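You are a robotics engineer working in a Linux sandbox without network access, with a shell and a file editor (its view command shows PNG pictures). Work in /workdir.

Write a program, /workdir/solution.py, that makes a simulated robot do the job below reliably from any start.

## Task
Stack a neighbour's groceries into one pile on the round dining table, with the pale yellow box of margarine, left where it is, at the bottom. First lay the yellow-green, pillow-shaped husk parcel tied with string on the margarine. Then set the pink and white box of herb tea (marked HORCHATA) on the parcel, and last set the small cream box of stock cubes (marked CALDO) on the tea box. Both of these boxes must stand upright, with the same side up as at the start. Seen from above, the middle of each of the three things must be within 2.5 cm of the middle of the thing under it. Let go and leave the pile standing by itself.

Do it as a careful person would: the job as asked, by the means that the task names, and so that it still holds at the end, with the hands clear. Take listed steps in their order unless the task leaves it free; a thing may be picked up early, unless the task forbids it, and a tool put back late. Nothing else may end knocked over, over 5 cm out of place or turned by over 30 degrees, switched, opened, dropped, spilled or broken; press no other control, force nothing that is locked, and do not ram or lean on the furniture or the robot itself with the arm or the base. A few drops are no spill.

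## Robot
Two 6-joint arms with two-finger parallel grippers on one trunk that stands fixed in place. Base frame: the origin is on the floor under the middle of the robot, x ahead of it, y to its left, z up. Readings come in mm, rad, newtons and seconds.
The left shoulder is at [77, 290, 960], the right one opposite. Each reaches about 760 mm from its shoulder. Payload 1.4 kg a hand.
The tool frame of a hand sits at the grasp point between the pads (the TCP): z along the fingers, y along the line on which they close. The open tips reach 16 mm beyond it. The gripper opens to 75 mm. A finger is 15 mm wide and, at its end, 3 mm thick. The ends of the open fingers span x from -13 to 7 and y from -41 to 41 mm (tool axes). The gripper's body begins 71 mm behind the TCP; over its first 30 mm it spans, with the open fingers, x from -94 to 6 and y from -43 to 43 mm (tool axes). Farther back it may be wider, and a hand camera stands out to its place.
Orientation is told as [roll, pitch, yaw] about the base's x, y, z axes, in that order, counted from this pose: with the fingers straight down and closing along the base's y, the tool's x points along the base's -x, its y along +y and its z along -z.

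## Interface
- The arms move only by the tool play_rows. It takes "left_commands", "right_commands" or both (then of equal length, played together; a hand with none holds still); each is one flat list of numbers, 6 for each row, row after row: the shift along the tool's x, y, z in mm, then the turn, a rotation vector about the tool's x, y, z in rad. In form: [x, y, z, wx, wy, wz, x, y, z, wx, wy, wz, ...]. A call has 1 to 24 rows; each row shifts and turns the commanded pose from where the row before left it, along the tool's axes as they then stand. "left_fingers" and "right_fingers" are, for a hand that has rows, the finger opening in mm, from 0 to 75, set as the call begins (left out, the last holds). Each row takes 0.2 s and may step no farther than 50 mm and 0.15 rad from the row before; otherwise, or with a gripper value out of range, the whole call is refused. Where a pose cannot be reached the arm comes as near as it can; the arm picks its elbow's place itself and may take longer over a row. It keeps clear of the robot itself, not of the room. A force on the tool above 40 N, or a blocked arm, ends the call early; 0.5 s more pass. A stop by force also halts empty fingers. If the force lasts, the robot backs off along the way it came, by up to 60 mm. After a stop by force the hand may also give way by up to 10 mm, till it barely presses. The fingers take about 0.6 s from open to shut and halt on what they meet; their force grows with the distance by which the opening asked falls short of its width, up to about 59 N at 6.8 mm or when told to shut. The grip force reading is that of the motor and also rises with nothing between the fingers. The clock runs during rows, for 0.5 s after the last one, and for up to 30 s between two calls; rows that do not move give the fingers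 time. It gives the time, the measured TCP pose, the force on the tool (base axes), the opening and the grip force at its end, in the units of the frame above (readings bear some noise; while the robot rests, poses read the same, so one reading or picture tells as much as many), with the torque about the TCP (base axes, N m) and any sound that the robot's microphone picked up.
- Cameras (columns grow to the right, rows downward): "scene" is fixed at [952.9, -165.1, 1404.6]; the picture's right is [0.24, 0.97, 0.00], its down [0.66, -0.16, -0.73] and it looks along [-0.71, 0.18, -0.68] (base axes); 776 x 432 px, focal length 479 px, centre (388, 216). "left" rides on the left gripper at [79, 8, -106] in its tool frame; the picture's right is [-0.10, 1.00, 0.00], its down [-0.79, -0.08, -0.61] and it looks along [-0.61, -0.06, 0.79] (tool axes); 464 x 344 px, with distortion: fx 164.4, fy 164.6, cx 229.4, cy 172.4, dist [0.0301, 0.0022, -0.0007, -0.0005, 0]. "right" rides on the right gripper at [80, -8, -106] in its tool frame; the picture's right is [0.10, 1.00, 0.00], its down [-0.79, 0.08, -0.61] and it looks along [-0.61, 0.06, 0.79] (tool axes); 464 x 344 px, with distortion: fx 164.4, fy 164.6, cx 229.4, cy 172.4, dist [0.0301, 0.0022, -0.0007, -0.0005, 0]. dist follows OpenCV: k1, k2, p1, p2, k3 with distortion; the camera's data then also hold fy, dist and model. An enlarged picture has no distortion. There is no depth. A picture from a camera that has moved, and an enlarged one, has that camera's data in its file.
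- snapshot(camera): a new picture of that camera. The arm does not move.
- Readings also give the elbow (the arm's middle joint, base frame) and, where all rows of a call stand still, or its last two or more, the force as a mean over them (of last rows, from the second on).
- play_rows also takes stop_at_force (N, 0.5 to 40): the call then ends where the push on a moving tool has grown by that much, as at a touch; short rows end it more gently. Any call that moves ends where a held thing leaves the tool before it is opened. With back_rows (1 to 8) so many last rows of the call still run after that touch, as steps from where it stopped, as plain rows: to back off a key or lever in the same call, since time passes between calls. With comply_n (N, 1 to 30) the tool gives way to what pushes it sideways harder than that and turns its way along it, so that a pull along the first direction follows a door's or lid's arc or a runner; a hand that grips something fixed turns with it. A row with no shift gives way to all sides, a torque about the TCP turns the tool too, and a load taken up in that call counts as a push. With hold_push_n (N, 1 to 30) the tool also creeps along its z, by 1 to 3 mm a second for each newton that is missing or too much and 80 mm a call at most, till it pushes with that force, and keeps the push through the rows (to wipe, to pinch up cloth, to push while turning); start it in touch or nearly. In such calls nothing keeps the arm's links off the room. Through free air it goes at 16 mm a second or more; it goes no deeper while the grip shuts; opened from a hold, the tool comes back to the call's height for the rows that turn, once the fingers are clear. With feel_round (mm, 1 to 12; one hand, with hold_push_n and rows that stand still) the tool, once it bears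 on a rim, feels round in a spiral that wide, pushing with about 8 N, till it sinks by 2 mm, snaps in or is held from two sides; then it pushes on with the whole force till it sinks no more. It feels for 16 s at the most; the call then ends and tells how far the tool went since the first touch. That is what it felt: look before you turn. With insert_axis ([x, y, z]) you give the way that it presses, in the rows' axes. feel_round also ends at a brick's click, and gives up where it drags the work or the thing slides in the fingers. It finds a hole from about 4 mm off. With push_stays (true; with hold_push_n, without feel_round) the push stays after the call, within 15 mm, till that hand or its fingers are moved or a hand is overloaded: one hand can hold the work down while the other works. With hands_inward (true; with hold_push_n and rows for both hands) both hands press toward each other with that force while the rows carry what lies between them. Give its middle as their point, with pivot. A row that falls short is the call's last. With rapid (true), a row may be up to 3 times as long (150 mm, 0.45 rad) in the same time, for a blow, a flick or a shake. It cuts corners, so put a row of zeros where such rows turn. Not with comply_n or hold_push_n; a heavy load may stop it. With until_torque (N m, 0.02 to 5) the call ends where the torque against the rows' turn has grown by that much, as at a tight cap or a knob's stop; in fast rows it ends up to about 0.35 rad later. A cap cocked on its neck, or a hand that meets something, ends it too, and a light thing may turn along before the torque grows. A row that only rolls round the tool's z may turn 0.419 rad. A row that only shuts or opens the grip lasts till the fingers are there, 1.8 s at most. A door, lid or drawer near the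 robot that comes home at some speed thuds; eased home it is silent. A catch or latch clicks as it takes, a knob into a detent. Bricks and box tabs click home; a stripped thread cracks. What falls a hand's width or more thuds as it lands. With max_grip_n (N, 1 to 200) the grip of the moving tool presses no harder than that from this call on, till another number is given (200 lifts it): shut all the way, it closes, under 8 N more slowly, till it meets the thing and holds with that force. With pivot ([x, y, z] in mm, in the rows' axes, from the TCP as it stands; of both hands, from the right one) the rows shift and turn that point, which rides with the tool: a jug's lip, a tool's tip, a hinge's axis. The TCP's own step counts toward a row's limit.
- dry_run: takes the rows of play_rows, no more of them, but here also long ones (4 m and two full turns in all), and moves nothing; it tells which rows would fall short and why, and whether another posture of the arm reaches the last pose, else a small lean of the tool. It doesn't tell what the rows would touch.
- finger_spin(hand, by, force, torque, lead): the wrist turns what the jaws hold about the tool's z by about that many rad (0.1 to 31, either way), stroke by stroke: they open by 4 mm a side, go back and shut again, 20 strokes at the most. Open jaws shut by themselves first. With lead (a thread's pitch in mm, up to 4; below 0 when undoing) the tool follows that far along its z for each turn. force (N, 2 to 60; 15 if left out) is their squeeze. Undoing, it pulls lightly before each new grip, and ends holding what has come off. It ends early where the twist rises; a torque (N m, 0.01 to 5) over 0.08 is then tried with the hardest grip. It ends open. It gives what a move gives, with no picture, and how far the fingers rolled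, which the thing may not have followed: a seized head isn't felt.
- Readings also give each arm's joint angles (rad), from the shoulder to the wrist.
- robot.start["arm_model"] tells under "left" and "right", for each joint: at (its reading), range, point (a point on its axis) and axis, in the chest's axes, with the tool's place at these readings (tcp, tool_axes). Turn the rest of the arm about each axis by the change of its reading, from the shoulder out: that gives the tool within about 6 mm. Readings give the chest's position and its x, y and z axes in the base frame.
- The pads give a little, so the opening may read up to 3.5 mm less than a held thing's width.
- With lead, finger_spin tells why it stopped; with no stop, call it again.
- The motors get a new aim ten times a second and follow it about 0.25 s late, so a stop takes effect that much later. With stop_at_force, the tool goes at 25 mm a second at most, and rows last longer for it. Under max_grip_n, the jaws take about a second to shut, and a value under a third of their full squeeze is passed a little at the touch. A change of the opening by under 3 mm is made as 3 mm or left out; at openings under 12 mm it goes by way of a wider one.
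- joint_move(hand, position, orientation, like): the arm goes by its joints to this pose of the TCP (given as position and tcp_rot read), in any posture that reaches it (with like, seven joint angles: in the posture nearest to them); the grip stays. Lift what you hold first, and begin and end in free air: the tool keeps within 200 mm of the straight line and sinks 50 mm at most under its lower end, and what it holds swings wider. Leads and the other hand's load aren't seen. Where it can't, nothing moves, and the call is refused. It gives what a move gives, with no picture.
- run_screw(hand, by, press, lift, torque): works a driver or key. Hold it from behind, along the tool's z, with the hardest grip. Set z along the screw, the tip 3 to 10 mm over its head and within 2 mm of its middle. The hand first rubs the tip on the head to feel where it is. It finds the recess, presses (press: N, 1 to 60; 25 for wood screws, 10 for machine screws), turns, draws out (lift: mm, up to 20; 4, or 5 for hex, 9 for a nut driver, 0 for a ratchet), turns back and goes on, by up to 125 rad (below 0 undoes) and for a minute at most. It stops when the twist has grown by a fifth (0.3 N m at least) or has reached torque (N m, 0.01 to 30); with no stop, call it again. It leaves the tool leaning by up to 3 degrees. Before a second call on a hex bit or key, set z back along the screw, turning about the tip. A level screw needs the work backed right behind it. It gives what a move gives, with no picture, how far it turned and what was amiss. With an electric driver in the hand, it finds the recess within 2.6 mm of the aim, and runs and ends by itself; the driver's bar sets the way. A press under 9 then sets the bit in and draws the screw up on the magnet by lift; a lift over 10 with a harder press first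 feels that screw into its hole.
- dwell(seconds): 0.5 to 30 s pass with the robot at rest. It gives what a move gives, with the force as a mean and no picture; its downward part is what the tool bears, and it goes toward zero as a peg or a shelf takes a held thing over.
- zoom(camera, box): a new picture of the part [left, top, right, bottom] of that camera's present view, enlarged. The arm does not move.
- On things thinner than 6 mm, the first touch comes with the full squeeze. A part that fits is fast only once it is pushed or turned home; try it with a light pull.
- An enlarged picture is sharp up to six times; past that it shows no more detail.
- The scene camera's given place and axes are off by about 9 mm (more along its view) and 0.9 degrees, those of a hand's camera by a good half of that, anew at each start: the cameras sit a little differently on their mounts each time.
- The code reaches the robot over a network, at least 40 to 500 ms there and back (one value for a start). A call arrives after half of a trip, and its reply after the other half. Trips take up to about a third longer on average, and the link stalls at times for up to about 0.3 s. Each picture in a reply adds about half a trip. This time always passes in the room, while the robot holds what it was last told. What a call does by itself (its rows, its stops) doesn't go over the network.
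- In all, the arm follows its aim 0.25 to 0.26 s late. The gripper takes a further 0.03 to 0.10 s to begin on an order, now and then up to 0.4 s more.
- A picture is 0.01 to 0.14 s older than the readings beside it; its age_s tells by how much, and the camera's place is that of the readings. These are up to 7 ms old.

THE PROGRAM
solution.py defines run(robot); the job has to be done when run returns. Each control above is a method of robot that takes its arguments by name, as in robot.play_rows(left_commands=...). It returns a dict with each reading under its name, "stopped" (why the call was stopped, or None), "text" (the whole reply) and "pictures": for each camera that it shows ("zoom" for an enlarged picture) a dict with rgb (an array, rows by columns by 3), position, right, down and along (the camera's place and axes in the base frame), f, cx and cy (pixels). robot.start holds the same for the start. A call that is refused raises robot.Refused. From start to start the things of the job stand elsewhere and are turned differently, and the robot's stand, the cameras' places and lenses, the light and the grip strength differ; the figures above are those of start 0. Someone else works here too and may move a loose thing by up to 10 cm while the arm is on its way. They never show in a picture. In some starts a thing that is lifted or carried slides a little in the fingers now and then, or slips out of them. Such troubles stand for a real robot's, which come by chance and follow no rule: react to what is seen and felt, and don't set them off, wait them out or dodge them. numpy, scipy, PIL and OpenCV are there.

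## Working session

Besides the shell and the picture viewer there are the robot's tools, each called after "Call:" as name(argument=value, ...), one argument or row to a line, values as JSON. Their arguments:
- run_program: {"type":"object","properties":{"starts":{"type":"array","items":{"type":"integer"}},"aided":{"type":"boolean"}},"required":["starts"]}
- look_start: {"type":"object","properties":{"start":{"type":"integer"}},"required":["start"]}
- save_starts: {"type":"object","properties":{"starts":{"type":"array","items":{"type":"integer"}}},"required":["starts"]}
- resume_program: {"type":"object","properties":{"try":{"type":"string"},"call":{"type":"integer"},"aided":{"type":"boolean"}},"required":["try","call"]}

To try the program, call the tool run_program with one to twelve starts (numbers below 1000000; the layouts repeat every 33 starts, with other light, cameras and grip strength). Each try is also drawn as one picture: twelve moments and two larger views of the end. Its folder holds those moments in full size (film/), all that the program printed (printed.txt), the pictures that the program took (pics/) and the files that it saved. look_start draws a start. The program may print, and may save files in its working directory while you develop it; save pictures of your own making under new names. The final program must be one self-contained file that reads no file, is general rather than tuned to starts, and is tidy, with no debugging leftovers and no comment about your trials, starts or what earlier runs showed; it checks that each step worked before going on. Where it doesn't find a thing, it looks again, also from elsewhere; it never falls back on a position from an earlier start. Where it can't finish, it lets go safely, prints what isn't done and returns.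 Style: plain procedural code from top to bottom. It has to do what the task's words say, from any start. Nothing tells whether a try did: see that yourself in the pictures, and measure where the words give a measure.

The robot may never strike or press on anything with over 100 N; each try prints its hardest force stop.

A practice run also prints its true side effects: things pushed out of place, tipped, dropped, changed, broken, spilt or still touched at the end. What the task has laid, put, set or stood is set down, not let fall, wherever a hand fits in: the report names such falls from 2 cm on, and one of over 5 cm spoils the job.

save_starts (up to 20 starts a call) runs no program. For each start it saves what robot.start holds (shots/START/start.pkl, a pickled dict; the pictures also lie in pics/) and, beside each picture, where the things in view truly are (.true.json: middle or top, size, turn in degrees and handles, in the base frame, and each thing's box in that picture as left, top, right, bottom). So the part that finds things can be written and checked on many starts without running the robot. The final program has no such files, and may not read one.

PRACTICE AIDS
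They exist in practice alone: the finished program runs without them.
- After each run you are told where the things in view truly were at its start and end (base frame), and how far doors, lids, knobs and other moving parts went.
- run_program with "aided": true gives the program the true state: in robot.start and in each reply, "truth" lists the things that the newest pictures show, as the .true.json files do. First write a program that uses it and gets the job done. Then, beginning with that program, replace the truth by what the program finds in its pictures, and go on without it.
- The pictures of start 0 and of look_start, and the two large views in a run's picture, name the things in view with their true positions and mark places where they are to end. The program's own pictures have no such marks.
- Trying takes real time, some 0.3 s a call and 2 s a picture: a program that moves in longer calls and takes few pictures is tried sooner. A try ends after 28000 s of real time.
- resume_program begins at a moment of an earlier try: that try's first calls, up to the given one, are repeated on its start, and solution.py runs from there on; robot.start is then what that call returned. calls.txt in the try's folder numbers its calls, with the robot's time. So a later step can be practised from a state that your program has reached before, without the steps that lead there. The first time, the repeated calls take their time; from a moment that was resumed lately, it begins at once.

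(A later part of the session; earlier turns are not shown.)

```bash
cd /workdir && cat src/c_vision.py src/d_find.py
```

```text
# ---------------------------------------------------------------- pictures

def make_view(picture, pose=None):
    """A picture with its camera's pose and its edge directions at three degrees of blur."""
    if pose is None:
        pose = frame(np.column_stack([picture[a] for a in ("right", "down", "along")]), picture["position"])
    rgb = cv2.GaussianBlur(np.asarray(picture["rgb"], np.float32), (0, 0), 0.8)
    logs = np.log(rgb + 25)
    gx, gy = (cv2.Sobel(logs, cv2.CV_32F, *order, scale=1 / 8) for order in ((1, 0), (0, 1)))
    xx, yy, xy = (gx * gx).mean(2), (gy * gy).mean(2), (gx * gy).mean(2)
    field = np.dstack([xx - yy, 2 * xy]) / (xx + yy + 0.018 ** 2)[..., None]
    return {"pose": pose, "rgb": rgb, "lens": picture.get("dist"),
            "focal": np.array([picture["f"], picture.get("fy", picture["f"])]),
            "centre": np.array([picture["cx"], picture["cy"]]) - 0.5,
            "cast": np.median(np.log((rgb + 8) / (rgb[..., 1:2] + 8)), axis=(0, 1)),
            "glare": cv2.erode(rgb.min(2), np.ones((3, 3))) > 240,
            "fields": [cv2.GaussianBlur(field, (0, 0), blur) for blur in (0.6, 1.5, 3.0)]}


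def pixels(view, points):
    """Picture coordinates of points given in the camera's frame; far outside if behind it."""
    ahead = points[..., 2] > 0.3 * np.hypot(points[..., 0], points[..., 1]) + 1
    x, y = (np.where(ahead, points[..., i] / np.maximum(points[..., 2], 1), 9) for i in (0, 1))
    if view["lens"] is not None:
        k1, k2, p1, p2, k3 = view["lens"]
        r2 = x * x + y * y
        gain = 1 + r2 * (k1 + r2 * (k2 + r2 * k3))
        x, y = (x * gain + 2 * p1 * x * y + p2 * (r2 + 2 * x * x),
                y * gain + 2 * p2 * x * y + p1 * (r2 + 2 * y * y))
    return np.stack([x, y], -1) * view["focal"] + view["centre"]


def in_picture(view, spots, border=3):
    rows, columns = view["rgb"].shape[:2]
    return ((spots > border) & (spots < np.array([columns, rows]) - 1 - border)).all(-1)


def sample(image, spots):
    rows, columns = image.shape[:2]
    at = np.clip(np.rint(spots), 0, [columns - 1, rows - 1]).astype(int)
    return image[at[..., 1], at[..., 0]]


def edge_match(view, points, tangents, blur):
    """How well the picture shows an edge of the right direction at each point (camera's frame)."""
    spots = pixels(view, points)
    along = unit(pixels(view, points + tangents) - spots)
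    field = sample(view["fields"][blur], spots)
    match = field[..., 0] * (along[..., 1] ** 2 - along[..., 0] ** 2) - 2 * field[..., 1] * along.prod(-1)
    return np.where(in_picture(view, spots), match, 0)


def nearest_edges(view, points, tangents, reach):
    """For each point: the strongest edge nearby, its normal and how clear it is."""
    spots = pixels(view, points)
    along = unit(pixels(view, points + tangents) - spots)
    normal = along[:, ::-1] * [1, -1]
    offsets = np.arange(-reach - 1, reach + 1.1, 0.5)
    profile = 0
    for side in (-1.5, 0, 1.5):
        grid = ((spots + side * along)[:, None] + offsets[:, None] * normal[:, None]).astype(np.float32)
        profile = profile + cv2.remap(view["rgb"], grid, None, cv2.INTER_LINEAR,
                                      borderMode=cv2.BORDER_REPLICATE) / 3
    change = np.linalg.norm(profile[:, 2:] - profile[:, :-2], axis=2) / np.sqrt(3)
    peak = (change[:, 1:-1] >= change[:, :-2]) & (change[:, 1:-1] > change[:, 2:])
    clear = change[:, 1:-1] / (change[:, 1:-1] + 1.5 + 0.04 * profile[:, 2:-2].mean(2))
    merit = peak * clear ** 2 * np.exp(-0.5 * (offsets[2:-2] / reach) ** 2)
    index, best = np.arange(len(spots)), merit.argmax(1)
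    before, top, after = (change[index, best + k] for k in range(3))
    shift = offsets[2:-2][best] + np.clip(0.25 * (after - before) / (2 * top - before - after + 1e-6), -0.3, 0.3)
    return spots + shift[:, None] * normal, normal, merit[index, best] * in_picture(view, spots)


# ---------------------------------------------------------------- outlines and their fit

def outline(name, eye, spacing):
    """Points and tangents along a thing's edges, and which of them face an eye in its frame."""
    radius = ROUNDING[name]
    half = np.array(SIZE[name]) / 2 - radius
    points, tangents, first, second = [], [], [], []
    for axis, a, b in itertools.product(range(3), (-1, 1), (-1, 1)):
        along, one, other = np.roll(np.eye(3), -axis, 0) * [[1], [a], [b]]
        count = max(1, int(round(2 * half[axis] / spacing)))
        for share in (np.arange(count) + 0.5) / count * 2 - 1:
            points.append((share * along + one + other) * half)
            tangents.append(along)
            first.append(one)
            second.append(other)
    points, tangents, first, second = map(np.array, (points, tangents, first, second))
    sight = eye[..., None, :] - points
    faces = [(sight * normal).sum(-1) > radius for normal in (first, second)]
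    if radius == 0:
        return np.broadcast_to(points, sight.shape), tangents, faces[0] | faces[1]
    outward = unit(np.cross(tangents, sight))
    outward *= np.sign((outward * (first + second)).sum(-1, keepdims=True))
    return points + radius * outward, tangents, faces[0] ^ faces[1]


def corner_arcs(name, eye):
    """Points and tangents, a millimetre apart, where an eye sees the rim of a thing's rounded corners."""
    radius = ROUNDING[name]
    centres = corners(np.array(SIZE[name]) - 2 * radius)[:, None]
    sight, angles = unit(eye - centres), np.arange(0, 2 * np.pi, 1 / radius)[:, None]
    across = unit(np.cross(sight, UP))
    outward = np.cos(angles) * across + np.sin(angles) * np.cross(sight, across)
    on_corner = (outward * centres > 0).all(-1)
    return (centres + radius * outward)[on_corner], np.cross(sight, outward)[on_corner]


def solid(name, pose):
    return place(pose, corners(np.array(SIZE[name]) - 0.4 * ROUNDING[name] + 1.5))


def visible_outline(view, name, pose, solids):
    """The part of a thing's outline that a view can show, evenly spread in it, and its share of the whole."""
    eye, seen = view["pose"][:3, 3], inv(view["pose"]) @ pose
    points, tangents, facing = outline(name, inv(seen)[:3, 3], 1.0)
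    points, tangents = points[facing], tangents[facing]
    if ROUNDING[name]:
        points, tangents = map(np.concatenate, zip((points, tangents), corner_arcs(name, inv(seen)[:3, 3])))
    spots = pixels(view, place(seen, points))
    lengths = np.linalg.norm(pixels(view, place(seen, points + tangents)) - spots, axis=1)
    shown = in_picture(view, spots) & ~hidden(eye, place(pose, points), solids)
    keep = shown & (np.diff(np.cumsum(lengths) // 3, prepend=0) > 0)
    return points[keep], tangents[keep], shown.mean() if keep.sum() >= 12 else 0.0


def search_shift(view, points, tangents, pivot, spread, effort):
    """The few best distinct steps about a pivot that bring an outline onto the picture's edges."""
    rng = np.random.default_rng(0)
    chosen = rng.permutation(len(points))[:140]
    points, tangents = place(inv(pivot), points[chosen]), rotate(inv(pivot), tangents[chosen])
    to_camera, spread = inv(view["pose"]) @ pivot, np.array(spread, float)

    def merit(draws, blur):
        T = (to_camera @ nudge(draws * spread)).astype(np.float32)
        match = edge_match(view, place(T, points.astype(np.float32)), rotate(T, tangents.astype(np.float32)), blur)
        return match.mean(1) - 0.004 / (1 + blur) * (draws ** 2).sum(1)

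    def image_of(draws):
        return pixels(view, place(to_camera @ nudge(draws * spread), points[:30]))

    draws = rng.normal(size=(effort, 6)) * rng.uniform(0.3, 1.3, (effort, 1))
    draws = draws[np.argsort(-merit(draws, 2))[:400]]
    images, seeds = image_of(draws), []
    for i in range(len(draws)):
        if len(seeds) < 2 + effort // 600 and all(np.abs(images[i] - images[j]).mean() > 3 for j in seeds):
            seeds.append(i)
    draws = draws[seeds]
    pixels_per_unit = np.abs(image_of(np.eye(6) * 0.1) - image_of(np.zeros((1, 6)))).mean((1, 2)) * 10
    for blur, stride in ((2, 2.5), (2, 1.8), (1, 1.4), (1, 1.0), (1, 0.7), (0, 0.5), (0, 0.35)):
        width = np.minimum(stride / (pixels_per_unit + 1e-6), 0.25 * stride)
        trials = draws[:, None] + rng.normal(size=(len(draws), 100, 6)) * width * (np.arange(100) > 0)[:, None]
        merits = merit(trials.reshape(-1, 6), blur).reshape(len(draws), -1)
        draws = trials[np.arange(len(draws)), merits.argmax(1)]
    return draws[np.argsort(-merits.max(1))[:1 + effort // 2000]] * spread


def refine(view, bodies, pivot, spread, start):
    """Fit bodies (pose, points, tangents, slack) to the edges, by a common step and one each."""
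    sigma = np.concatenate([spread] + [body[3] for body in bodies]).astype(float)
    free = sigma > 0
    to_camera, from_pivot = inv(view["pose"]), inv(pivot)

    def poses_for(x):
        steps = np.zeros(len(sigma))
        steps[free] = x * sigma[free]
        moves = nudge(steps.reshape(-1, 6))
        return pivot @ moves[0] @ from_pivot, [body[0] @ move for body, move in zip(bodies, moves[1:])]

    def in_camera(x, part=1):
        common, poses = poses_for(x)
        carry = place if part == 1 else rotate
        return np.concatenate([carry(to_camera @ common @ pose, body[part]) for body, pose in zip(bodies, poses)])

    x = np.r_[start, np.zeros(6 * len(bodies))][free] / sigma[free]
    for reach in (4.0, 3.0, 2.0, 1.5):
        spots, normals, weights = nearest_edges(view, in_camera(x), in_camera(x, 2), reach)

        def misfit(x):
            gaps = ((pixels(view, in_camera(x)) - spots) * normals).sum(1) / (0.3 * reach)
            return np.r_[0.15 * reach * np.sign(gaps) * np.sqrt(weights * np.log1p(gaps ** 2)), x]

        x = least_squares(misfit, x, max_nfev=6).x
    match = edge_match(view, in_camera(x), in_camera(x, 2), 0)
    match[sample(view["glare"], pixels(view, in_camera(x)))] = 0.45
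    parts = np.split(match, np.cumsum([len(body[1]) for body in bodies])[:-1])
    common, poses = poses_for(x)
    return {"common": common, "poses": poses, "support": [part.mean() for part in parts],
            "merit": match.mean() - 0.002 * x @ x}


def align(view, bodies, pivot, spread, effort=6000):
    """Search widely, refine the best guesses and return the best fit."""
    points = np.concatenate([place(body[0], body[1]) for body in bodies])
    tangents = np.concatenate([rotate(body[0], body[2]) for body in bodies])
    starts = search_shift(view, points, tangents, pivot, spread, effort)
    return max((refine(view, bodies, pivot, spread, start) for start in starts), key=lambda fit: fit["merit"])



# ---------------------------------------------------------------- finding things anywhere in a picture

def colour_misfit(view, name, pose, solids):
    """How far the yellowness and redness of the faces shown of a thing are from its own; 0 to 1."""
    eye, size = view["pose"][:3, 3], np.array(SIZE[name])
    inside = np.array(list(itertools.product(np.linspace(-0.4, 0.4, 9), repeat=2)))
    points = []
    for axis, side in itertools.product(range(3), (-1, 1)):
        face = place(pose, np.roll(np.c_[np.full(len(inside), side / 2), inside], axis, 1) * size)
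        if unit(eye - face.mean(0)) @ pose[:3, axis] * side > 0.2:
            points.append(face)
    points = np.concatenate(points)
    spots = pixels(view, place(inv(view["pose"]), points))
    colours = sample(view["rgb"], spots[in_picture(view, spots) & ~hidden(eye, points, solids)])
    colours = colours[colours.max(1) < 250]
    if len(colours) < 10:
        return 0.1
    red, green, blue = (np.log(colours + 8) - view["cast"]).mean(0)
    usual, scatter = TINT[name]
    deviation = np.linalg.norm((np.array([green - blue, red - green]) - usual) / scatter)
    return min(1.0, 0.12 * max(0.0, deviation - 1.7))


def brighter_than(view, share):
    brightness = cv2.dilate(view["rgb"].max(2), np.ones((3, 3)))
    return brightness > share * np.percentile(brightness, 99.5)


def guesses(view, name, rest, spots, solids, count):
    """The likeliest poses of a thing that lies turned by rest with its foot on one of the spots."""
    eye, to_camera = view["pose"][:3, 3], inv(view["pose"])
    size, bright = np.abs(rest) @ SIZE[name], brighter_than(view, 0.5)
    tops = spots + size[2] * UP
    shown = pixels(view, place(to_camera, tops))
    tops = tops[sample(bright, shown) & in_picture(view, shown)]
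    tops = tops[~hidden(eye, tops, solids)]
    if len(tops) == 0:
        return []
    blur = 1 if view["focal"][0] < 0.9 * np.linalg.norm(tops.mean(0) - eye) else 2
    face = np.array(list(itertools.product((-0.3, 0.3), (-0.25, 0.25), (0,)))) * size
    poses, merits = [], []
    for yaw in np.arange(0, 180, 7.5):
        R = turn("z", yaw)
        filled = sample(bright, pixels(view, place(to_camera, tops[:, None] + face @ R.T))).mean(1)
        T = frame(R @ rest, tops[filled > 0.7] - size[2] / 2 * UP)
        seen = (to_camera @ T).astype(np.float32)
        points, tangents, facing = outline(name, inv(seen)[:, :3, 3], 18.0)
        used = facing.any(0)
        match = edge_match(view, place(seen, points[:, used]), rotate(seen, tangents[used]), blur)
        poses.append(T)
        merits.append((match * facing[:, used]).sum(1) / facing.sum(1))
    poses, merits, best = np.concatenate(poses), np.concatenate(merits), []
    while len(best) < count and (merits > 0.1).any():
        best.append(poses[merits.argmax()])
        merits[np.linalg.norm(poses[:, :2, 3] - best[-1][:2, 3], axis=1) < 15] = 0
    return best


def grid(middle, reach, step):
    """Level points within reach of a middle."""
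    offsets = np.stack(np.meshgrid(*2 * [np.arange(-reach, reach + 1, step)], 0.0), -1).reshape(-1, 3)
    return middle + offsets[np.linalg.norm(offsets, axis=1) <= reach]


def search(view, name, things, solids, rests):
    """The best match for a thing on the table or on top of another thing: (likeness, pose)."""
    solids = solids + [solid(other, pose) for other, pose in things.items()]
    floors = [(grid(WORK_AREA, 520, 4), 10)]
    floors += [(grid([*pose[:2, 3], top_of(other, pose)], 48, 4), 2) for other, pose in things.items()]
    best = 0.0, None
    for rest, (spots, count) in itertools.product(rests, floors):
        for other, pose in things.items():
            spots = spots[box_distance(spots + 14 * UP, pose, SIZE[other]) > 12]
        for pose in guesses(view, name, rest, spots, solids, count):
            points, tangents, share = visible_outline(view, name, pose, solids)
            if share < 0.3 or colour_misfit(view, name, pose, solids) > 0.5:
                continue
            fit = align(view, [(pose, points, tangents, np.zeros(6))], frame(p=pose[:3, 3]), [3, 3, 0, 0, 0, 3], 300)
            pose = fit["common"] @ pose
            likeness = fit["support"][0] - colour_misfit(view, name, pose, solids) - 0.15 * (1 - share)
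            inside = place(pose, 0.8 * surface(name))
            if likeness > best[0] and all(box_distance(inside, things[o], SIZE[o]).min() > 0 for o in things):
                best = likeness, pose
    return best


def find_table(view, things):
    """The middle of the round table's top, from its rim."""
    known = np.array([pose[:3, 3] for pose in things.values()])
    middles = grid([*known.mean(0)[:2], TABLE_Z], TABLE_RADIUS, 8)
    middles = middles[(np.linalg.norm(middles[:, None] - known, axis=2) < TABLE_RADIUS - 20).all(1)]
    spokes = turn("z", np.arange(0, 360, 2.0)[:, None])
    to_camera = inv(view["pose"])
    rims = place(to_camera, middles[:, None] + TABLE_RADIUS * spokes[:, :, 0])
    return middles[edge_match(view, rims, rotate(to_camera, spokes[:, :, 1]), 2).sum(1).argmax()]
```

```bash
cd /workdir && cat src/e_move.py src/f_sight.py src/g_survey.py
```

```text
# ---------------------------------------------------------------- moving

class Setback(Exception):
    """A step did not go as planned."""


def take_readings(job, reply):
    for hand, arm in job["arms"].items():
        arm["read"], arm["opening"] = read_pose(reply, hand), reply[hand + "_gripper_width"]


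def tool_pose(arm):
    """Where the tool truly is: its reading, corrected by what its camera saw last."""
    return frame(arm["twist"] @ arm["read"][:3, :3], arm["read"][:3, 3] + arm["shift"])


def as_read(arm, tool):
    return frame(arm["twist"].T @ tool[..., :3, :3], tool[..., :3, 3] - arm["shift"])


def play(job, arm, rows, **options):
    reply = job["robot"].play_rows(**{arm["hand"] + "_commands": np.ravel(rows).tolist()}, **options)
    take_readings(job, reply)
    if reply["stopped"]:
        raise Setback(f"the {arm['hand']} arm was stopped: {reply['stopped']}")


def set_fingers(job, arm, opening, **options):
    play(job, arm, np.zeros((3, 6)), **{arm["hand"] + "_fingers": float(opening)}, **options)


def follow(job, arm, waypoints, stride):
    """Move through poses by at most stride mm a row, starting and ending gently."""
    path = [arm["read"]] + [as_read(arm, pose) for pose in waypoints]
    legs = [step_of(inv(a) @ b) for a, b in zip(path, path[1:])]
    marks = np.cumsum([0] + [max(np.linalg.norm(leg[:3]), 5 * np.linalg.norm(leg[3:]), 1e-3) for leg in legs])
    count = int(marks[-1] / stride) + 3
    ramp = np.minimum(np.minimum(np.arange(1, count + 1), np.arange(count, 0, -1)), 3)
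    poses = [path[0]]
    for mark in np.cumsum(ramp) / ramp.sum() * marks[-1]:
        i = min(np.searchsorted(marks, mark), len(legs)) - 1
        poses.append(path[i] @ nudge(legs[i] * (mark - marks[i]) / (marks[i + 1] - marks[i])))
    rows = [step_of(inv(a) @ b) * np.repeat([1, np.pi / 180], 3) for a, b in zip(poses, poses[1:])]
    for part in np.array_split(rows, len(rows) // 23 + 1):
        play(job, arm, np.r_[part, np.zeros((1, 6))])


def settle(job, arm, goal, tolerance, tries=4):
    """Go straight to a pose and correct what the soft joints leave over; returns the distance left."""
    for _ in range(tries):
        left = step_of(inv(tool_pose(arm)) @ goal)
        if np.linalg.norm(left[:3]) < tolerance and np.linalg.norm(left[3:]) < tolerance:
            break
        follow(job, arm, [goal], 12)
    return np.linalg.norm((goal - tool_pose(arm))[:3, 3])


def sweep(arm, start, goal, count=16):
    """Poses that swing round the arm's base from one pose to another."""
    ends = []
    for tool in (start, goal):
        x, y = tool[:2, 3] - arm["base"][:2]
        swing = np.degrees(np.arctan2(y, x))
        attitude = Rotation.from_matrix(turn("z", -swing) @ tool[:3, :3] @ FINGERS_DOWN)
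        ends.append([swing, np.hypot(x, y), tool[2, 3], *attitude.as_euler("ZYX", degrees=True)])
    steps = np.linspace(*ends, count)
    swings = turn("z", steps[:, :1])
    positions = arm["base"] * [1, 1, 0] + swings[:, :, 0] * steps[:, 1:2] + UP * steps[:, 2:3]
    return frame(swings @ turn("ZYX", steps[:, 3:]) @ FINGERS_DOWN, positions)


def travel(job, arm, goal):
    """Take the hand, and what it holds, to a pose in an arch that clears everything else."""
    poses = sweep(arm, tool_pose(arm), goal)
    balls, things = hand_balls(arm["opening"]), dict(job["things"])
    if arm["holds"]:
        things.pop(arm["holds"], None)
        balls = np.r_[balls, np.c_[place(arm["grip"], surface(arm["holds"])), np.zeros(len(surface(arm["holds"])))]]
    lifts = np.arange(0.0, 260.0, 10.0)
    room = clearance(raised(poses[:, None], lifts), balls, things)
    heights = poses[:, 2, 3] + lifts[(room >= np.minimum(TRAVEL_GAP, room.max(1, keepdims=True))).argmax(1)]
    arch = heights.copy()
    for i, j in itertools.combinations(range(len(poses)), 2):
        arch[i:j + 1] = np.maximum(arch[i:j + 1], np.linspace(heights[i], heights[j], j - i + 1))
    poses[:, 2, 3] = arch
    settle(job, arm, poses[0], 8)
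    follow(job, arm, poses[1:], 22 if arm["holds"] else 30)
    if settle(job, arm, goal, 8) > 30:
        raise Setback(f"the {arm['hand']} arm did not get where it should")


# ---------------------------------------------------------------- the hand cameras

def hand_view(job, arm):
    """A new picture of a hand's camera; it also tells the tool's present reading."""
    view = make_view(job["robot"].snapshot(camera=arm["hand"])["pictures"][arm["hand"]])
    arm["read"] = view["pose"] @ inv(arm["nominal"])
    view["pose"] = tool_pose(arm) @ arm["mount"]
    return view


def calibrate_mount(arm, view):
    """Find how a camera sits on its hand from where it sees the open fingers."""
    points, tangents = [], []
    for a, b in zip(FINGER_EDGE, FINGER_EDGE[1:]):
        count = max(2, int(np.linalg.norm(b - a) / 2))
        points += [a + (i + 0.5) / count * (b - a) for i in range(count)]
        tangents += [unit(b - a)] * count
    fingers = [np.r_[part, np.multiply(part, [1, -1, 1])] for part in (points, tangents)]
    fit = align(dict(view, pose=arm["nominal"]), [(np.eye(4), *fingers, np.zeros(6))], arm["nominal"],
                [4, 4, 5, 0.35, 0.35, 0.35])
    arm["mount"] = inv(fit["common"]) @ arm["nominal"]


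def hand_and_load(arm):
    tool = tool_pose(arm)
    load = [solid(arm["holds"], tool @ arm["grip"])] if arm["holds"] else []
    return hand_solids(tool, arm["opening"]) + load


def locate_hand(job, arm, view, spreads):
    """Correct a hand's reading by the things that its camera sees; returns how well each one fits."""
    things, support = job["things"], {}
    for shift, twist in spreads:
        tool, bodies = tool_pose(arm), {}
        view["pose"] = tool @ arm["mount"]
        for name, pose in things.items():
            solids = hand_and_load(arm) + [solid(other, things[other]) for other in things if other != name]
            points, tangents, share = visible_outline(view, name, pose, solids)
            if share > 0.15:
                bodies[name] = pose, points, tangents, job["doubt"][name]
        if not bodies:
            return {}
        fit = align(view, list(bodies.values()), frame(p=tool[:3, 3]), [shift] * 3 + [twist] * 3)
        tool = inv(fit["common"]) @ tool
        arm["twist"], arm["shift"] = tool[:3, :3] @ arm["read"][:3, :3].T, (tool - arm["read"])[:3, 3]
        support = dict(zip(bodies, fit["support"]))
    view["pose"] = tool_pose(arm) @ arm["mount"]
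    for name, pose in zip(bodies, fit["poses"]):
        if support[name] > GOOD_FIT:
            things[name] = pose
    return support


def locate_load(arm, view):
    """Find how the held thing lies in the fingers; returns how well it fits."""
    view = dict(view, pose=arm["mount"])
    for spread in ([5, 1, 5, 1, 5, 1], [2, 1, 2, 1, 2, 1]):
        points, tangents, _ = visible_outline(view, arm["holds"], arm["grip"], hand_solids(np.eye(4), arm["opening"]))
        fit = align(view, [(arm["grip"], points, tangents, np.zeros(6))], np.eye(4), spread)
        arm["grip"] = fit["common"] @ arm["grip"]
    return fit["support"][0]


# ---------------------------------------------------------------- the scene camera

def scene_view(job, around=None):
    """A new picture of the scene camera, enlarged round the given points if there are any."""
    robot, picture = job["robot"], None
    if around is not None:
        spots = pixels(job["scene"], place(inv(job["scene"]["pose"]), around))
        rows, columns = job["scene"]["rgb"].shape[:2]
        box = np.clip(np.r_[spots.min(0), spots.max(0)], 0, [columns, rows, columns, rows]).astype(int)
        if (box[2:] - box[:2]).min() > 30:
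            picture = robot.zoom(camera="scene", box=box.tolist())["pictures"]["zoom"]
    view = make_view(picture or robot.snapshot(camera="scene")["pictures"]["scene"])
    view["pose"] = job["scene_error"] @ view["pose"]
    view["cast"] = job["scene"]["cast"]
    return view


def both_arms(job):
    return [part for arm in job["arms"].values() for part in arm_solids(arm, tool_pose(arm), arm["opening"])]


def carried_by(things, name):
    """The things that rest on a thing."""
    return [other for other, pose in things.items()
            if abs(foot_of(other, pose) - top_of(name, things[name])) < 8
            and box_distance(pose[:3, 3] * [1, 1, 0] + things[name][2, 3] * UP, things[name], SIZE[name]) < 10]


def bodies_in(view, job, solids, least_share):
    """The known things that a view shows enough of, with how far each may be from its pose."""
    things, bodies = job["things"], {}
    for name, pose in things.items():
        others = [solid(other, things[other]) for other in things if other != name]
        points, tangents, share = visible_outline(view, name, pose, solids + others)
        if share > least_share:
            upright = np.abs(pose[2, :3])
            bodies[name] = pose, points, tangents, job["doubt"][name] * np.r_[1 - upright, 0.6 * upright].round(2)
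    return bodies


def confirm(job, view, spread):
    """Fit the known things to a scene picture, and forget those that are plainly not there."""
    things, doubt, solids = job["things"], job["doubt"], both_arms(job)
    for name, (pose, points, tangents, _) in bodies_in(view, job, solids, 0.3).items():
        if doubt[name] > SURE:
            fit = align(view, [(pose, points, tangents, np.zeros(6))], frame(p=pose[:3, 3]),
                        doubt[name] * np.array([1, 1, 0, 0, 0, 0.6]), 2000)
            things[name] = fit["common"] @ pose
    for _ in range(2):
        bodies = bodies_in(view, job, solids, 0.3)
        if not bodies:
            return
        fit = refine(view, list(bodies.values()), view["pose"], spread, np.zeros(6))
        view["pose"] = inv(fit["common"]) @ view["pose"]
        job["scene_error"] = inv(fit["common"]) @ job["scene_error"]
        things.update(zip(bodies, fit["poses"]))
    for name, support in sorted(zip(bodies, fit["support"]), key=lambda item: -things[item[0]][2, 3]):
        if support > GOOD_FIT or carried_by(things, name):
            doubt[name] = min(doubt[name], SURE)
        else:
            del things[name]


def find_missing(job, view, solids, least_likeness):
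    """Search a picture for the things whose place isn't known."""
    things = job["things"]
    for name in ("parcel", "margarine", "tea", "cubes"):
        if name not in things:
            likeness, pose = search(view, name, things, solids, [np.eye(3)])
            if likeness > least_likeness:
                things[name], job["doubt"][name] = pose, 5.0
    return len(things) == len(PILE)


def scan_scene(job):
    """Check, and where needed find, the things in the scene camera's pictures."""
    things = job["things"]

    def close_up(margin):
        if not things:
            return scene_view(job)
        return scene_view(job, np.concatenate([place(things[name], corners(np.add(SIZE[name], [margin, margin, 20])))
                                               for name in things]))

    if things:
        confirm(job, close_up(50), STEADY)
    for margin, least_likeness in ((None, 0.66), (260, 0.55), (None, 0.55)):
        if len(things) < len(PILE):
            view, known = close_up(margin) if margin else scene_view(job), len(things)
            find_missing(job, view, both_arms(job), least_likeness)
            if len(things) > known:
                confirm(job, close_up(50), STEADY if job["scene_set"] else [9, 9, 14, 0.6, 0.6, 0.6])
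    job["scene_set"] |= len(things) > 2
```

```bash
cd /workdir && cat src/h_plan.py src/k_job.py src/z_dev.py
```

```text
# ---------------------------------------------------------------- planning

def shortfall(value, wanted):
    """A cost that is zero with enough to spare, one with nothing to spare and grows beyond."""
    return np.maximum(0, 1 - value / wanted) ** 2


def backed(tool, distance):
    return tool @ frame(p=np.multiply.outer(distance, -UP))


def grasps(name):
    """Ways to take a thing across its width: tool poses in its frame, and their costs."""
    length, _, height = SIZE[name]
    flip, tilt, along, shallow = np.array(list(itertools.product(
        (0, 180), range(-30, 61, 5), (0, -0.15, 0.15, -0.3, 0.3), (0, 1)))).T
    depth = GRIP_DEPTH[name] * (1 - 0.5 * shallow * (name != "parcel"))
    pads = frame(turn("ZY", np.c_[flip, -tilt]) @ FINGERS_DOWN, np.c_[along * length, 0 * along, height / 2 - depth])
    return pads @ frame(p=(2, 0, -6)), ((tilt - 25) / 25) ** 2 + 2 * (along * length / 15) ** 2 + 1.5 * shallow


def plan_move(arms, name, start, goal, things):
    """The cheapest way to take a thing from a start to a goal, at which its yaw is free."""
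    others = {other: pose for other, pose in things.items() if other != name}
    holds, costs = grasps(name)
    yaws = np.arange(0, 360, 10.0)
    goals = goal @ frame(turn("z", yaws[:, None]))
    askew = 0.5 * np.sin(np.radians(yaws)) ** 2
    balls = hand_balls(OPEN)
    costs = costs + 20 * shortfall(clearance(start @ holds, balls[balls[:, 3] > 0], {name: start}), 6)
    openings = np.unique(np.minimum(OPEN, SIZE[name][1] + np.array([9, 14, 20])))
    crowding = np.array([20 * shortfall(clearance(backed((start @ holds)[:, None], np.array([0, 25, 50])),
                                                  hand_balls(opening), others).min(1), 14)
                         + 20 * shortfall(opening - SIZE[name][1], 16) for opening in openings])
    best = {"cost": np.inf}
    for arm in arms:
        def strain(tools):
            margins = [reach_margin(arm, as_read(arm, T)) for T in (tools, raised(tools, 45), backed(tools, 80))]
            return 20 * shortfall(np.min(margins, 0), 25)

        taking = costs + crowding.min(0) + strain(start @ holds)
        leaving = strain(goals @ holds[:, None]) + askew
        for i in np.argsort(taking + leaving.min(1))[:12]:
            opening = openings[crowding[:, i].argmin()]
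            load = np.c_[place(inv(holds[i]), surface(name)), np.zeros(len(surface(name)))]
            beside = {other: pose for other, pose in others.items() if top_of(other, pose) > goal[2, 3] - SIZE[name][2] / 2 + 1}
            room = clearance(backed((goals @ holds[i])[:, None], np.array([0, 40])), hand_balls(opening), beside).min(1)
            room = np.minimum(room, clearance(goals @ holds[i], load, beside))
            total = taking[i] + leaving[i] + 20 * shortfall(room, 14)
            if total.min() < best["cost"]:
                best = {"cost": total.min(), "arm": arm, "name": name, "hold": holds[i], "opening": opening,
                        "goal": goals[total.argmin()]}
    return best


def upright_on(name, below, pose):
    """The pose of a thing that stands in the middle of another and in line with it."""
    return frame(turn("z", np.degrees(np.arctan2(pose[1, 0], pose[0, 0]))),
                 [*pose[:2, 3], top_of(below, pose) + SIZE[name][2] / 2])


# ---------------------------------------------------------------- handling

def look_at(job, arm, name, spreads):
    support = locate_hand(job, arm, hand_view(job, arm), spreads)
    if support.get(name, 0) < GOOD_FIT:
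        raise Setback(f"the {name} is not where it was")


def pick_up(job, plan, below):
    arm, name, things = plan["arm"], plan["name"], job["things"]
    travel(job, arm, backed(things[name] @ plan["hold"], 110))
    look_at(job, arm, name, [(10, 3), (4, 1.5)])
    plan = plan_move([arm], name, things[name], upright_on(name, below, things[below]), things)
    set_fingers(job, arm, plan["opening"])
    travel(job, arm, backed(things[name] @ plan["hold"], 90))
    clear = (GRIP_DEPTH[name] + 22) / -plan["hold"][2, 2]
    settle(job, arm, backed(things[name] @ plan["hold"], clear), 4)
    look_at(job, arm, name, [(4, 1.5)])
    settle(job, arm, backed(things[name] @ plan["hold"], clear - 5), 2)
    for distance in (0.55 * clear, 10, 3):
        follow(job, arm, [backed(things[name] @ plan["hold"], distance)], 6)
    look_at(job, arm, name, [(2, 1)])
    settle(job, arm, things[name] @ plan["hold"], 2)
    set_fingers(job, arm, 0, max_grip_n=GRIP_FORCE[name])
    play(job, arm, np.zeros((3, 6)))
    if abs(arm["opening"] - SIZE[name][1]) > 8:
        raise Setback(f"the fingers missed the {name}")
    arm["holds"], arm["grip"] = name, inv(tool_pose(arm)) @ things.pop(name)
    arm["grip"][1, 3] = 0
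    settle(job, arm, raised(tool_pose(arm), 30), 8)
    locate_load(arm, hand_view(job, arm))
    return plan


def set_down(job, plan, below):
    arm, name, things = plan["arm"], plan["name"], job["things"]

    def tool_above(gap):
        goal = frame(plan["goal"][:3, :3], upright_on(name, below, things[below])[:3, 3])
        return raised(goal @ inv(arm["grip"]), gap)

    travel(job, arm, tool_above(40))
    for gap, spreads in ((20, [(6, 2), (3, 1)]), (10, [(2, 1)]), (4, [(2, 1)])):
        view = hand_view(job, arm)
        locate_load(arm, view)
        locate_hand(job, arm, view, spreads)
        follow(job, arm, [tool_above(gap)], 5)
    for _ in range(4):
        if (tool_pose(arm) - tool_above(0))[2, 3] > 1.5:
            follow(job, arm, [tool_above(0.5)], 3)
    view = hand_view(job, arm)
    things[name], arm["holds"] = tool_pose(arm) @ arm["grip"], None
    things[name] = frame(plan["goal"][:3, :3], [*things[name][:2, 3], plan["goal"][2, 3]])
    set_fingers(job, arm, min(OPEN, SIZE[name][1] + 25))
    settle(job, arm, backed(tool_pose(arm), 90), 10)
    job["doubt"][name] = [4, 4, 0, 0, 0, 3]
    look_at(job, arm, name, [(3, 1)])
    job["doubt"][name] = [1, 1, 0, 0, 0, 0.5]


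def park(job, arm):
    side = 1 if arm["hand"] == "left" else -1
    R = turn("z", 25 * side)
    travel(job, arm, frame(R @ FINGERS_DOWN, arm["base"] + R @ [220, 0, 50]))


def run(robot):
    job = {"robot": robot, "arms": {hand: arm_geometry(robot.start, hand) for hand in HANDS}, "things": {},
           "doubt": {name: [1, 1, 0, 0, 0, 0.5] for name in PILE}}
    take_readings(job, robot.start)
    for hand, arm in job["arms"].items():
        view = make_view(robot.start["pictures"][hand])
        arm.update(hand=hand, holds=None, twist=np.eye(3), shift=np.zeros(3), nominal=inv(arm["read"]) @ view["pose"])
        calibrate_mount(arm, view)
    survey(job)
    for arm in job["arms"].values():
        park(job, arm)
    for below, name in zip(PILE, PILE[1:]):
        for attempt in range(3):
            things = job["things"]
            plan = plan_move(job["arms"].values(), name, things[name], upright_on(name, below, things[below]), things)
            try:
                set_down(job, pick_up(job, plan, below), below)
                park(job, plan["arm"])
                break
            except Setback as trouble:
                print(trouble)
                arm = plan["arm"]
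                arm["holds"] = None
                arm["twist"], arm["shift"] = np.eye(3), np.zeros(3)
                set_fingers(job, arm, OPEN)
                park(job, arm)
                survey(job)


# ---- DEV TAIL (not part of the final program)
import pickle as _pk, time as _tm, traceback as _tb
np.set_printoptions(precision=1,suppress=True,linewidth=220)
_N={'humita in its husk':'parcel','box of margarine':'margarine','box of herb tea':'tea','box of stock cubes':'cubes'}
_L=open('dev.txt','w');_J={};_R=[];_TR={};_cnt=[0,0]
def _note(*a): print(f'[{_cnt[0]}]',*a,file=_L,flush=True)
def _truth(L): return {_N[t['name']]:frame(turn('z',t['yaw']+90*(_N[t['name']]=='parcel')),[*t['centre'][:2],sum(t['foot_top_z'])/2]) for t in L if t['name'] in _N}
class _Proxy:
    def __init__(s,r): s._r=r;s.start=r.start;s.Refused=r.Refused;_TR.update(_truth(r.start.get('truth') or []));_R.append(('start',{},r.start))
    def __getattr__(s,k):
        def f(**kw):
            _cnt[0]+=1;r=getattr(s._r,k)(**kw);_R.append((k,kw,r))
            if r.get('truth'):
                _TR.update(_truth(r['truth']))
                if k!='play_rows': _note('   truth',' '.join(f"{_N[t['name']][0]}{t['centre'][:2]}z{t['foot_top_z'][0]}y{t['yaw']}t{t['tilt']}" for t in r['truth'] if t['name'] in _N))
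            if k=='play_rows':
                h='left' if 'left_commands' in kw else 'right'
                if r['stopped'] or h+'_fingers' in kw or not any(kw[h+'_commands']): _note('   rows',h,{a:b for a,b in kw.items() if 'commands' not in a},'w',r[h+'_gripper_width'],'F',r[h+'_finger_force'],r['stopped'] or '')
                x=[a for a in r if not(a.startswith(('left_','right_','chest','left joints','right joints')) or a in('clock','stopped','text','taken','truth','pictures'))]
                if x: _note('   extra',{a:r[a] for a in x})
            return r
        return f
def _wrap(name,after):
    if name not in globals(): return
    f=globals()[name]
    def g(*a,**k):
        t=_tm.process_time();pre=after(None,'pre',*a,**k);r=f(*a,**k);after((pre,r,_tm.process_time()-t),'post',*a,**k);return r
    globals()[name]=g
def _draw(view,items,tag):
    k=2 if view['rgb'].shape[1]<500 else 1
    im=cv2.resize((255*(view['rgb'][:,:,::-1]/255)**.75).astype(np.uint8),None,fx=k,fy=k,interpolation=cv2.INTER_CUBIC)
    for n,T,col in items:
        P,_,face=outline(n,place(inv(T),view['pose'][None,:3,3])[0],6.)
        for u in pixels(view,place(inv(view['pose'])@T,P[face])):
            if abs(u).max()<3000: cv2.circle(im,tuple(int(v) for v in ((u+.5)*k-.5)*4),4,col,-1,cv2.LINE_AA,2)
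    cv2.putText(im,f'{_cnt[0]} {tag}',(5,im.shape[0]-10),0,.8,(0,255,0),2);_cnt[1]+=1
    cv2.imwrite(f'dev_{_cnt[0]:03d}_{_cnt[1]:03d}.jpg',im)
def _f(x,w,job,arm,wp,stride):
    if w=='pre': return tool_pose(arm)
    T=tool_pose(arm);G=wp[-1];r=_R[-1][2]
    _note('follow',arm['hand'][0],'d',(G-x[0])[:3,3],'err',(T-G)[:3,3],step_of(T@inv(G))[3:],'z%.1f'%T[2,3],'F',r[arm['hand']+'_ft_force'],'w%.1f'%arm['opening'],'m%.0f'%reach_margin(arm,arm['read']))
_wrap('follow',_f)
def _f(x,w,job,arm,view,spreads):
    if w=='pre': return tool_pose(arm)
    T=tool_pose(arm)
    _note('FIX',arm['hand'][0],'chg',(T-x[0])[:3,3],step_of(T@inv(x[0]))[3:],'shift',arm['shift'],step_of(frame(arm['twist']))[3:],{k[0]:np.round(v,2).tolist() for k,v in x[1].items()},'%.1fs'%x[2])
    _draw(view,[(n,P,(0,0,255)) for n,P in job['things'].items()]+([(arm['holds'],T@arm['grip'],(255,0,0))] if arm['holds'] else []),'fix')
_wrap('locate_hand',_f)
def _f(x,w,arm,view):
    if w=='pre': return arm['grip'].copy()
    T=tool_pose(arm)@arm['grip']
    _note('LOAD',arm['holds'],'chg',step_of(arm['grip']@inv(x[0])),'%.2f'%x[1],'at',T[:3,3],'foot%.1f'%(T[2,3]-SIZE[arm['holds']][2]/2),'tilt%.1f'%np.degrees(np.arccos(T[2,2])))
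    _draw(dict(view,pose=arm['mount']),[(arm['holds'],arm['grip'],(255,0,0))],'load')
_wrap('locate_load',_f)
def _pl(p): return (p['name'],p['arm']['hand'],'cost%.1f'%p['cost'],'tilt%.0f'%(np.degrees(np.arccos(-p['hold'][2,2]))*np.sign(-p['hold'][2,0])),p['hold'][:3,3],p['opening'],p['goal'][:3,3],'yaw%.0f'%np.degrees(np.arctan2(p['goal'][1,0],p['goal'][0,0])))
def _f(x,w,job,plan,*a):
    if w=='pre': _note('=== PICK',*_pl(plan))
_wrap('pick_up',_f)
def _f(x,w,job,plan,*a):
    if w=='pre': _note('=== SET',*_pl(plan))
    else: _note('things',{k[0]:v[:3,3] for k,v in job['things'].items()})
_wrap('set_down',_f)
if 'survey' not in globals():
    def survey(job):
        job['robot'].snapshot(camera='scene');job['things'].update(_TR)
_run=run;_print=print
def print(*a,**k):
    if 'file' not in k: _note('PRINT',*a)
    _print(*a,**k)
def run(robot):
    try: _run(_Proxy(robot))
    except Exception: _note(_tb.format_exc());raise
    finally: _pk.dump(_R,open('log.pkl','wb'))
```

```bash
cd /workdir && cat dev/lib.py dev/sh.py dev/t_survey.py dev/t_plan.py; ls dev runs | head -120
```

```text
import glob,pickle,json,os,sys,time
_g=globals()
for _f in sorted(glob.glob('/workdir/src/[a-y]_*.py')): exec(compile(open(_f).read(),_f,'exec'),_g)
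np.set_printoptions(precision=1,suppress=True,linewidth=200)
NAMES={'humita in its husk':'parcel','box of margarine':'margarine','box of herb tea':'tea','box of stock cubes':'cubes'}
def truth(L): return {NAMES[t['name']]:frame(turn('z',t['yaw']+90*(NAMES[t['name']]=='parcel')),[*t['centre'][:2],sum(t['foot_top_z'])/2]) for t in L if t['name'] in NAMES}
def load_start(s):
    return pickle.load(open(f'/workdir/shots/{s}/start.pkl','rb')),truth(json.load(open(f'/workdir/shots/{s}/pics/000_scene.true.json'))['things'])
STARTS=sorted(int(x) for x in os.listdir('/workdir/shots'))
DS=[0,2,3,4,9,12,14,22,23,25,27,28]
def load_log(s): return pickle.load(open(f'/workdir/runs/005_start{s}/log.pkl','rb'))
def pic(r): return list(r['pictures'].values())[0]
def canvas(view,k=2): return cv2.resize((255*(view['rgb'][:,:,::-1]/255)**.7).astype(np.uint8),None,fx=k,fy=k,interpolation=cv2.INTER_CUBIC)
def dots(im,view,P,col,k=2):
    for u in pixels(view,place(inv(view['pose']),P)):
        if abs(u).max()<3000: cv2.circle(im,tuple(int(v) for v in ((u+.5)*k-.5)*4),4,col,-1,cv2.LINE_AA,2)
def sheet(ims,n,f='/workdir/dev/v.png'):
    ims=list(ims)
    while len(ims)%n: ims.append(ims[0]*0)
    cv2.imwrite(f,np.vstack([np.hstack(ims[i:i+n]) for i in range(0,len(ims),n)]))
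def yaw_of(T): return np.degrees(np.arctan2(T[1,0],T[0,0]))
import sys,glob,cv2,numpy as np
# sh.py run start:call[,call...] ...   -> dev/v.png
run=sys.argv[1];ims=[]
for a in sys.argv[2:]:
    s,cs=a.split(':')
    for c in cs.split(','):
        f=sorted(glob.glob(f'/workdir/runs/{int(run):03d}_start{s}/dev_{int(c):03d}_*.jpg'))[-1]
        im=cv2.resize(cv2.imread(f),(696,516),interpolation=cv2.INTER_AREA);cv2.putText(im,s,(5,25),0,.8,(0,255,255),2);ims.append(im)
n=3 if len(ims)>4 else 2
while len(ims)%n: ims.append(ims[0]*0)
cv2.imwrite('/workdir/dev/v.png',np.vstack([np.hstack(ims[i:i+n]) for i in range(0,len(ims),n)]))
from lib import *
from t_plan import mkarms
import multiprocessing as mp
def fakezoom(p,box):
    l,t,r,b=box;k=min(776/(r-l),776/(b-t),6);im=cv2.resize(np.asarray(p['rgb'])[t:b,l:r],None,fx=k,fy=k,interpolation=cv2.INTER_CUBIC)
    return dict(p,rgb=im,f=p['f']*k,cx=(p['cx']-l)*k,cy=(p['cy']-t)*k)
def one(s):
    d,W=load_start(s);Z=None
    if s in DS: L=load_log(s);d=L[0][3];Z=pic(L[1][3])
    class R:
        n=0
        def snapshot(s,camera): return d
        def zoom(s,camera,box):
            R.n+=1
            return {'pictures':{'zoom':Z or fakezoom(d['pictures']['scene'],box)}}
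    job=dict(robot=R(),arms=mkarms(d),things={},doubt={},scene=make_view(d['pictures']['scene']),scene_error=np.eye(4),scene_set=False);t=time.time()
    scan_scene(job);T=job['things'];o=f'{s:2d}{"z" if Z else " "} n{R.n} '
    E=np.array([(T[k]-W[k])[:2,3] for k in T]);P=np.array([W[k][:2,3] for k in T]);P-=P.mean(0);m=E.mean(0)
    a=(P[:,0]*E[:,1]-P[:,1]*E[:,0]).sum()/(P**2).sum();res=E-m-a*P[:,::-1]*[-1,1]
    o+=f'common {m} {np.degrees(a):4.1f} '+' '.join(f'{k[0]} {np.linalg.norm(r):.1f}/{(yaw_of(T[k])-yaw_of(W[k])-np.degrees(a)+90)%180-90:.1f}' for k,r in zip(T,res))+''.join(' MISS '+k for k in PILE if k not in T)
    v=scene_view(job);c=find_table(v,T);im=canvas(v,1);dots(im,v,c+TABLE_RADIUS*turn('z',np.arange(0,360,2.)[:,None])[:,:,0],(0,0,255),1)
    cv2.putText(im,str(s),(5,25),0,.8,(0,255,255),2)
    return o+f' table {c[:2]} {time.time()-t:.0f}s',cv2.resize(im,None,fx=.5,fy=.5,interpolation=cv2.INTER_AREA)
if __name__=='__main__':
    ims=[]
    for o,im in mp.Pool(2).imap(one,[int(x) for x in sys.argv[1:]] or STARTS): print(o,flush=True);ims.append(im)
    sheet(ims,5)
from lib import *
def mkarms(d):
    A={h:arm_geometry(d,h) for h in HANDS}
    for h,a in A.items(): a.update(hand=h,holds=None,twist=np.eye(3),shift=np.zeros(3),read=read_pose(d,h),opening=75.)
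    return A
def pl(p): return f"{p['name'][:3]} {p['arm']['hand'][0]} c{p['cost']:5.1f} t{np.degrees(np.arccos(-p['hold'][2,2]))*np.sign(-p['hold'][2,0]):3.0f} {(p['hold']@[-2,0,6,1])[[0,2]].round()} o{p['opening']:.0f} y{yaw_of(p['goal']):4.0f}".ljust(46)
if __name__=='__main__':
  for s in STARTS:
    d,W=load_start(s);A=mkarms(d);o=f'{s:2d} ';t=time.time()
    for b,n in zip(PILE,PILE[1:]):
        p=plan_move(A.values(),n,W[n],upright_on(n,b,W[b]),W);W[n]=p['goal'];o+='| '+pl(p)
    print(o,'%.1fs'%(time.time()-t))
dev:
__pycache__
col.py
feas.py
find.pkl
fix_6_1.pkl
fix_6_10.pkl
fix_6_11.pkl
fix_6_13.pkl
fix_6_16.pkl
fix_6_2.pkl
fix_6_21.pkl
fix_6_4.pkl
fix_6_5.pkl
fix_6_6.pkl
fix_6_8.pkl
fix_6_9.pkl
geo.py
grip.py
hand.pkl
kin.py
lib.py
ov.py
ov0.png
ov1.png
ov2.png
ov3.png
ov4.png
ov5.png
replay.py
sh.py
t1.py
t2.py
t3.py
t4.py
t_find.py
t_fing.py
t_fing2.py
t_hand.py
t_parcel.py
t_plan.py
t_survey.py
tips.py
v.png
v1.py

runs:
003_start0
004_start0
005_start0
005_start12
005_start14
005_start2
005_start22
005_start23
005_start25
005_start27
005_start28
005_start3
005_start4
005_start9
006_start1
006_start10
006_start11
006_start13
006_start16
006_start2
006_start21
006_start4
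006_start5
006_start6
006_start8
006_start9
007_start2
```

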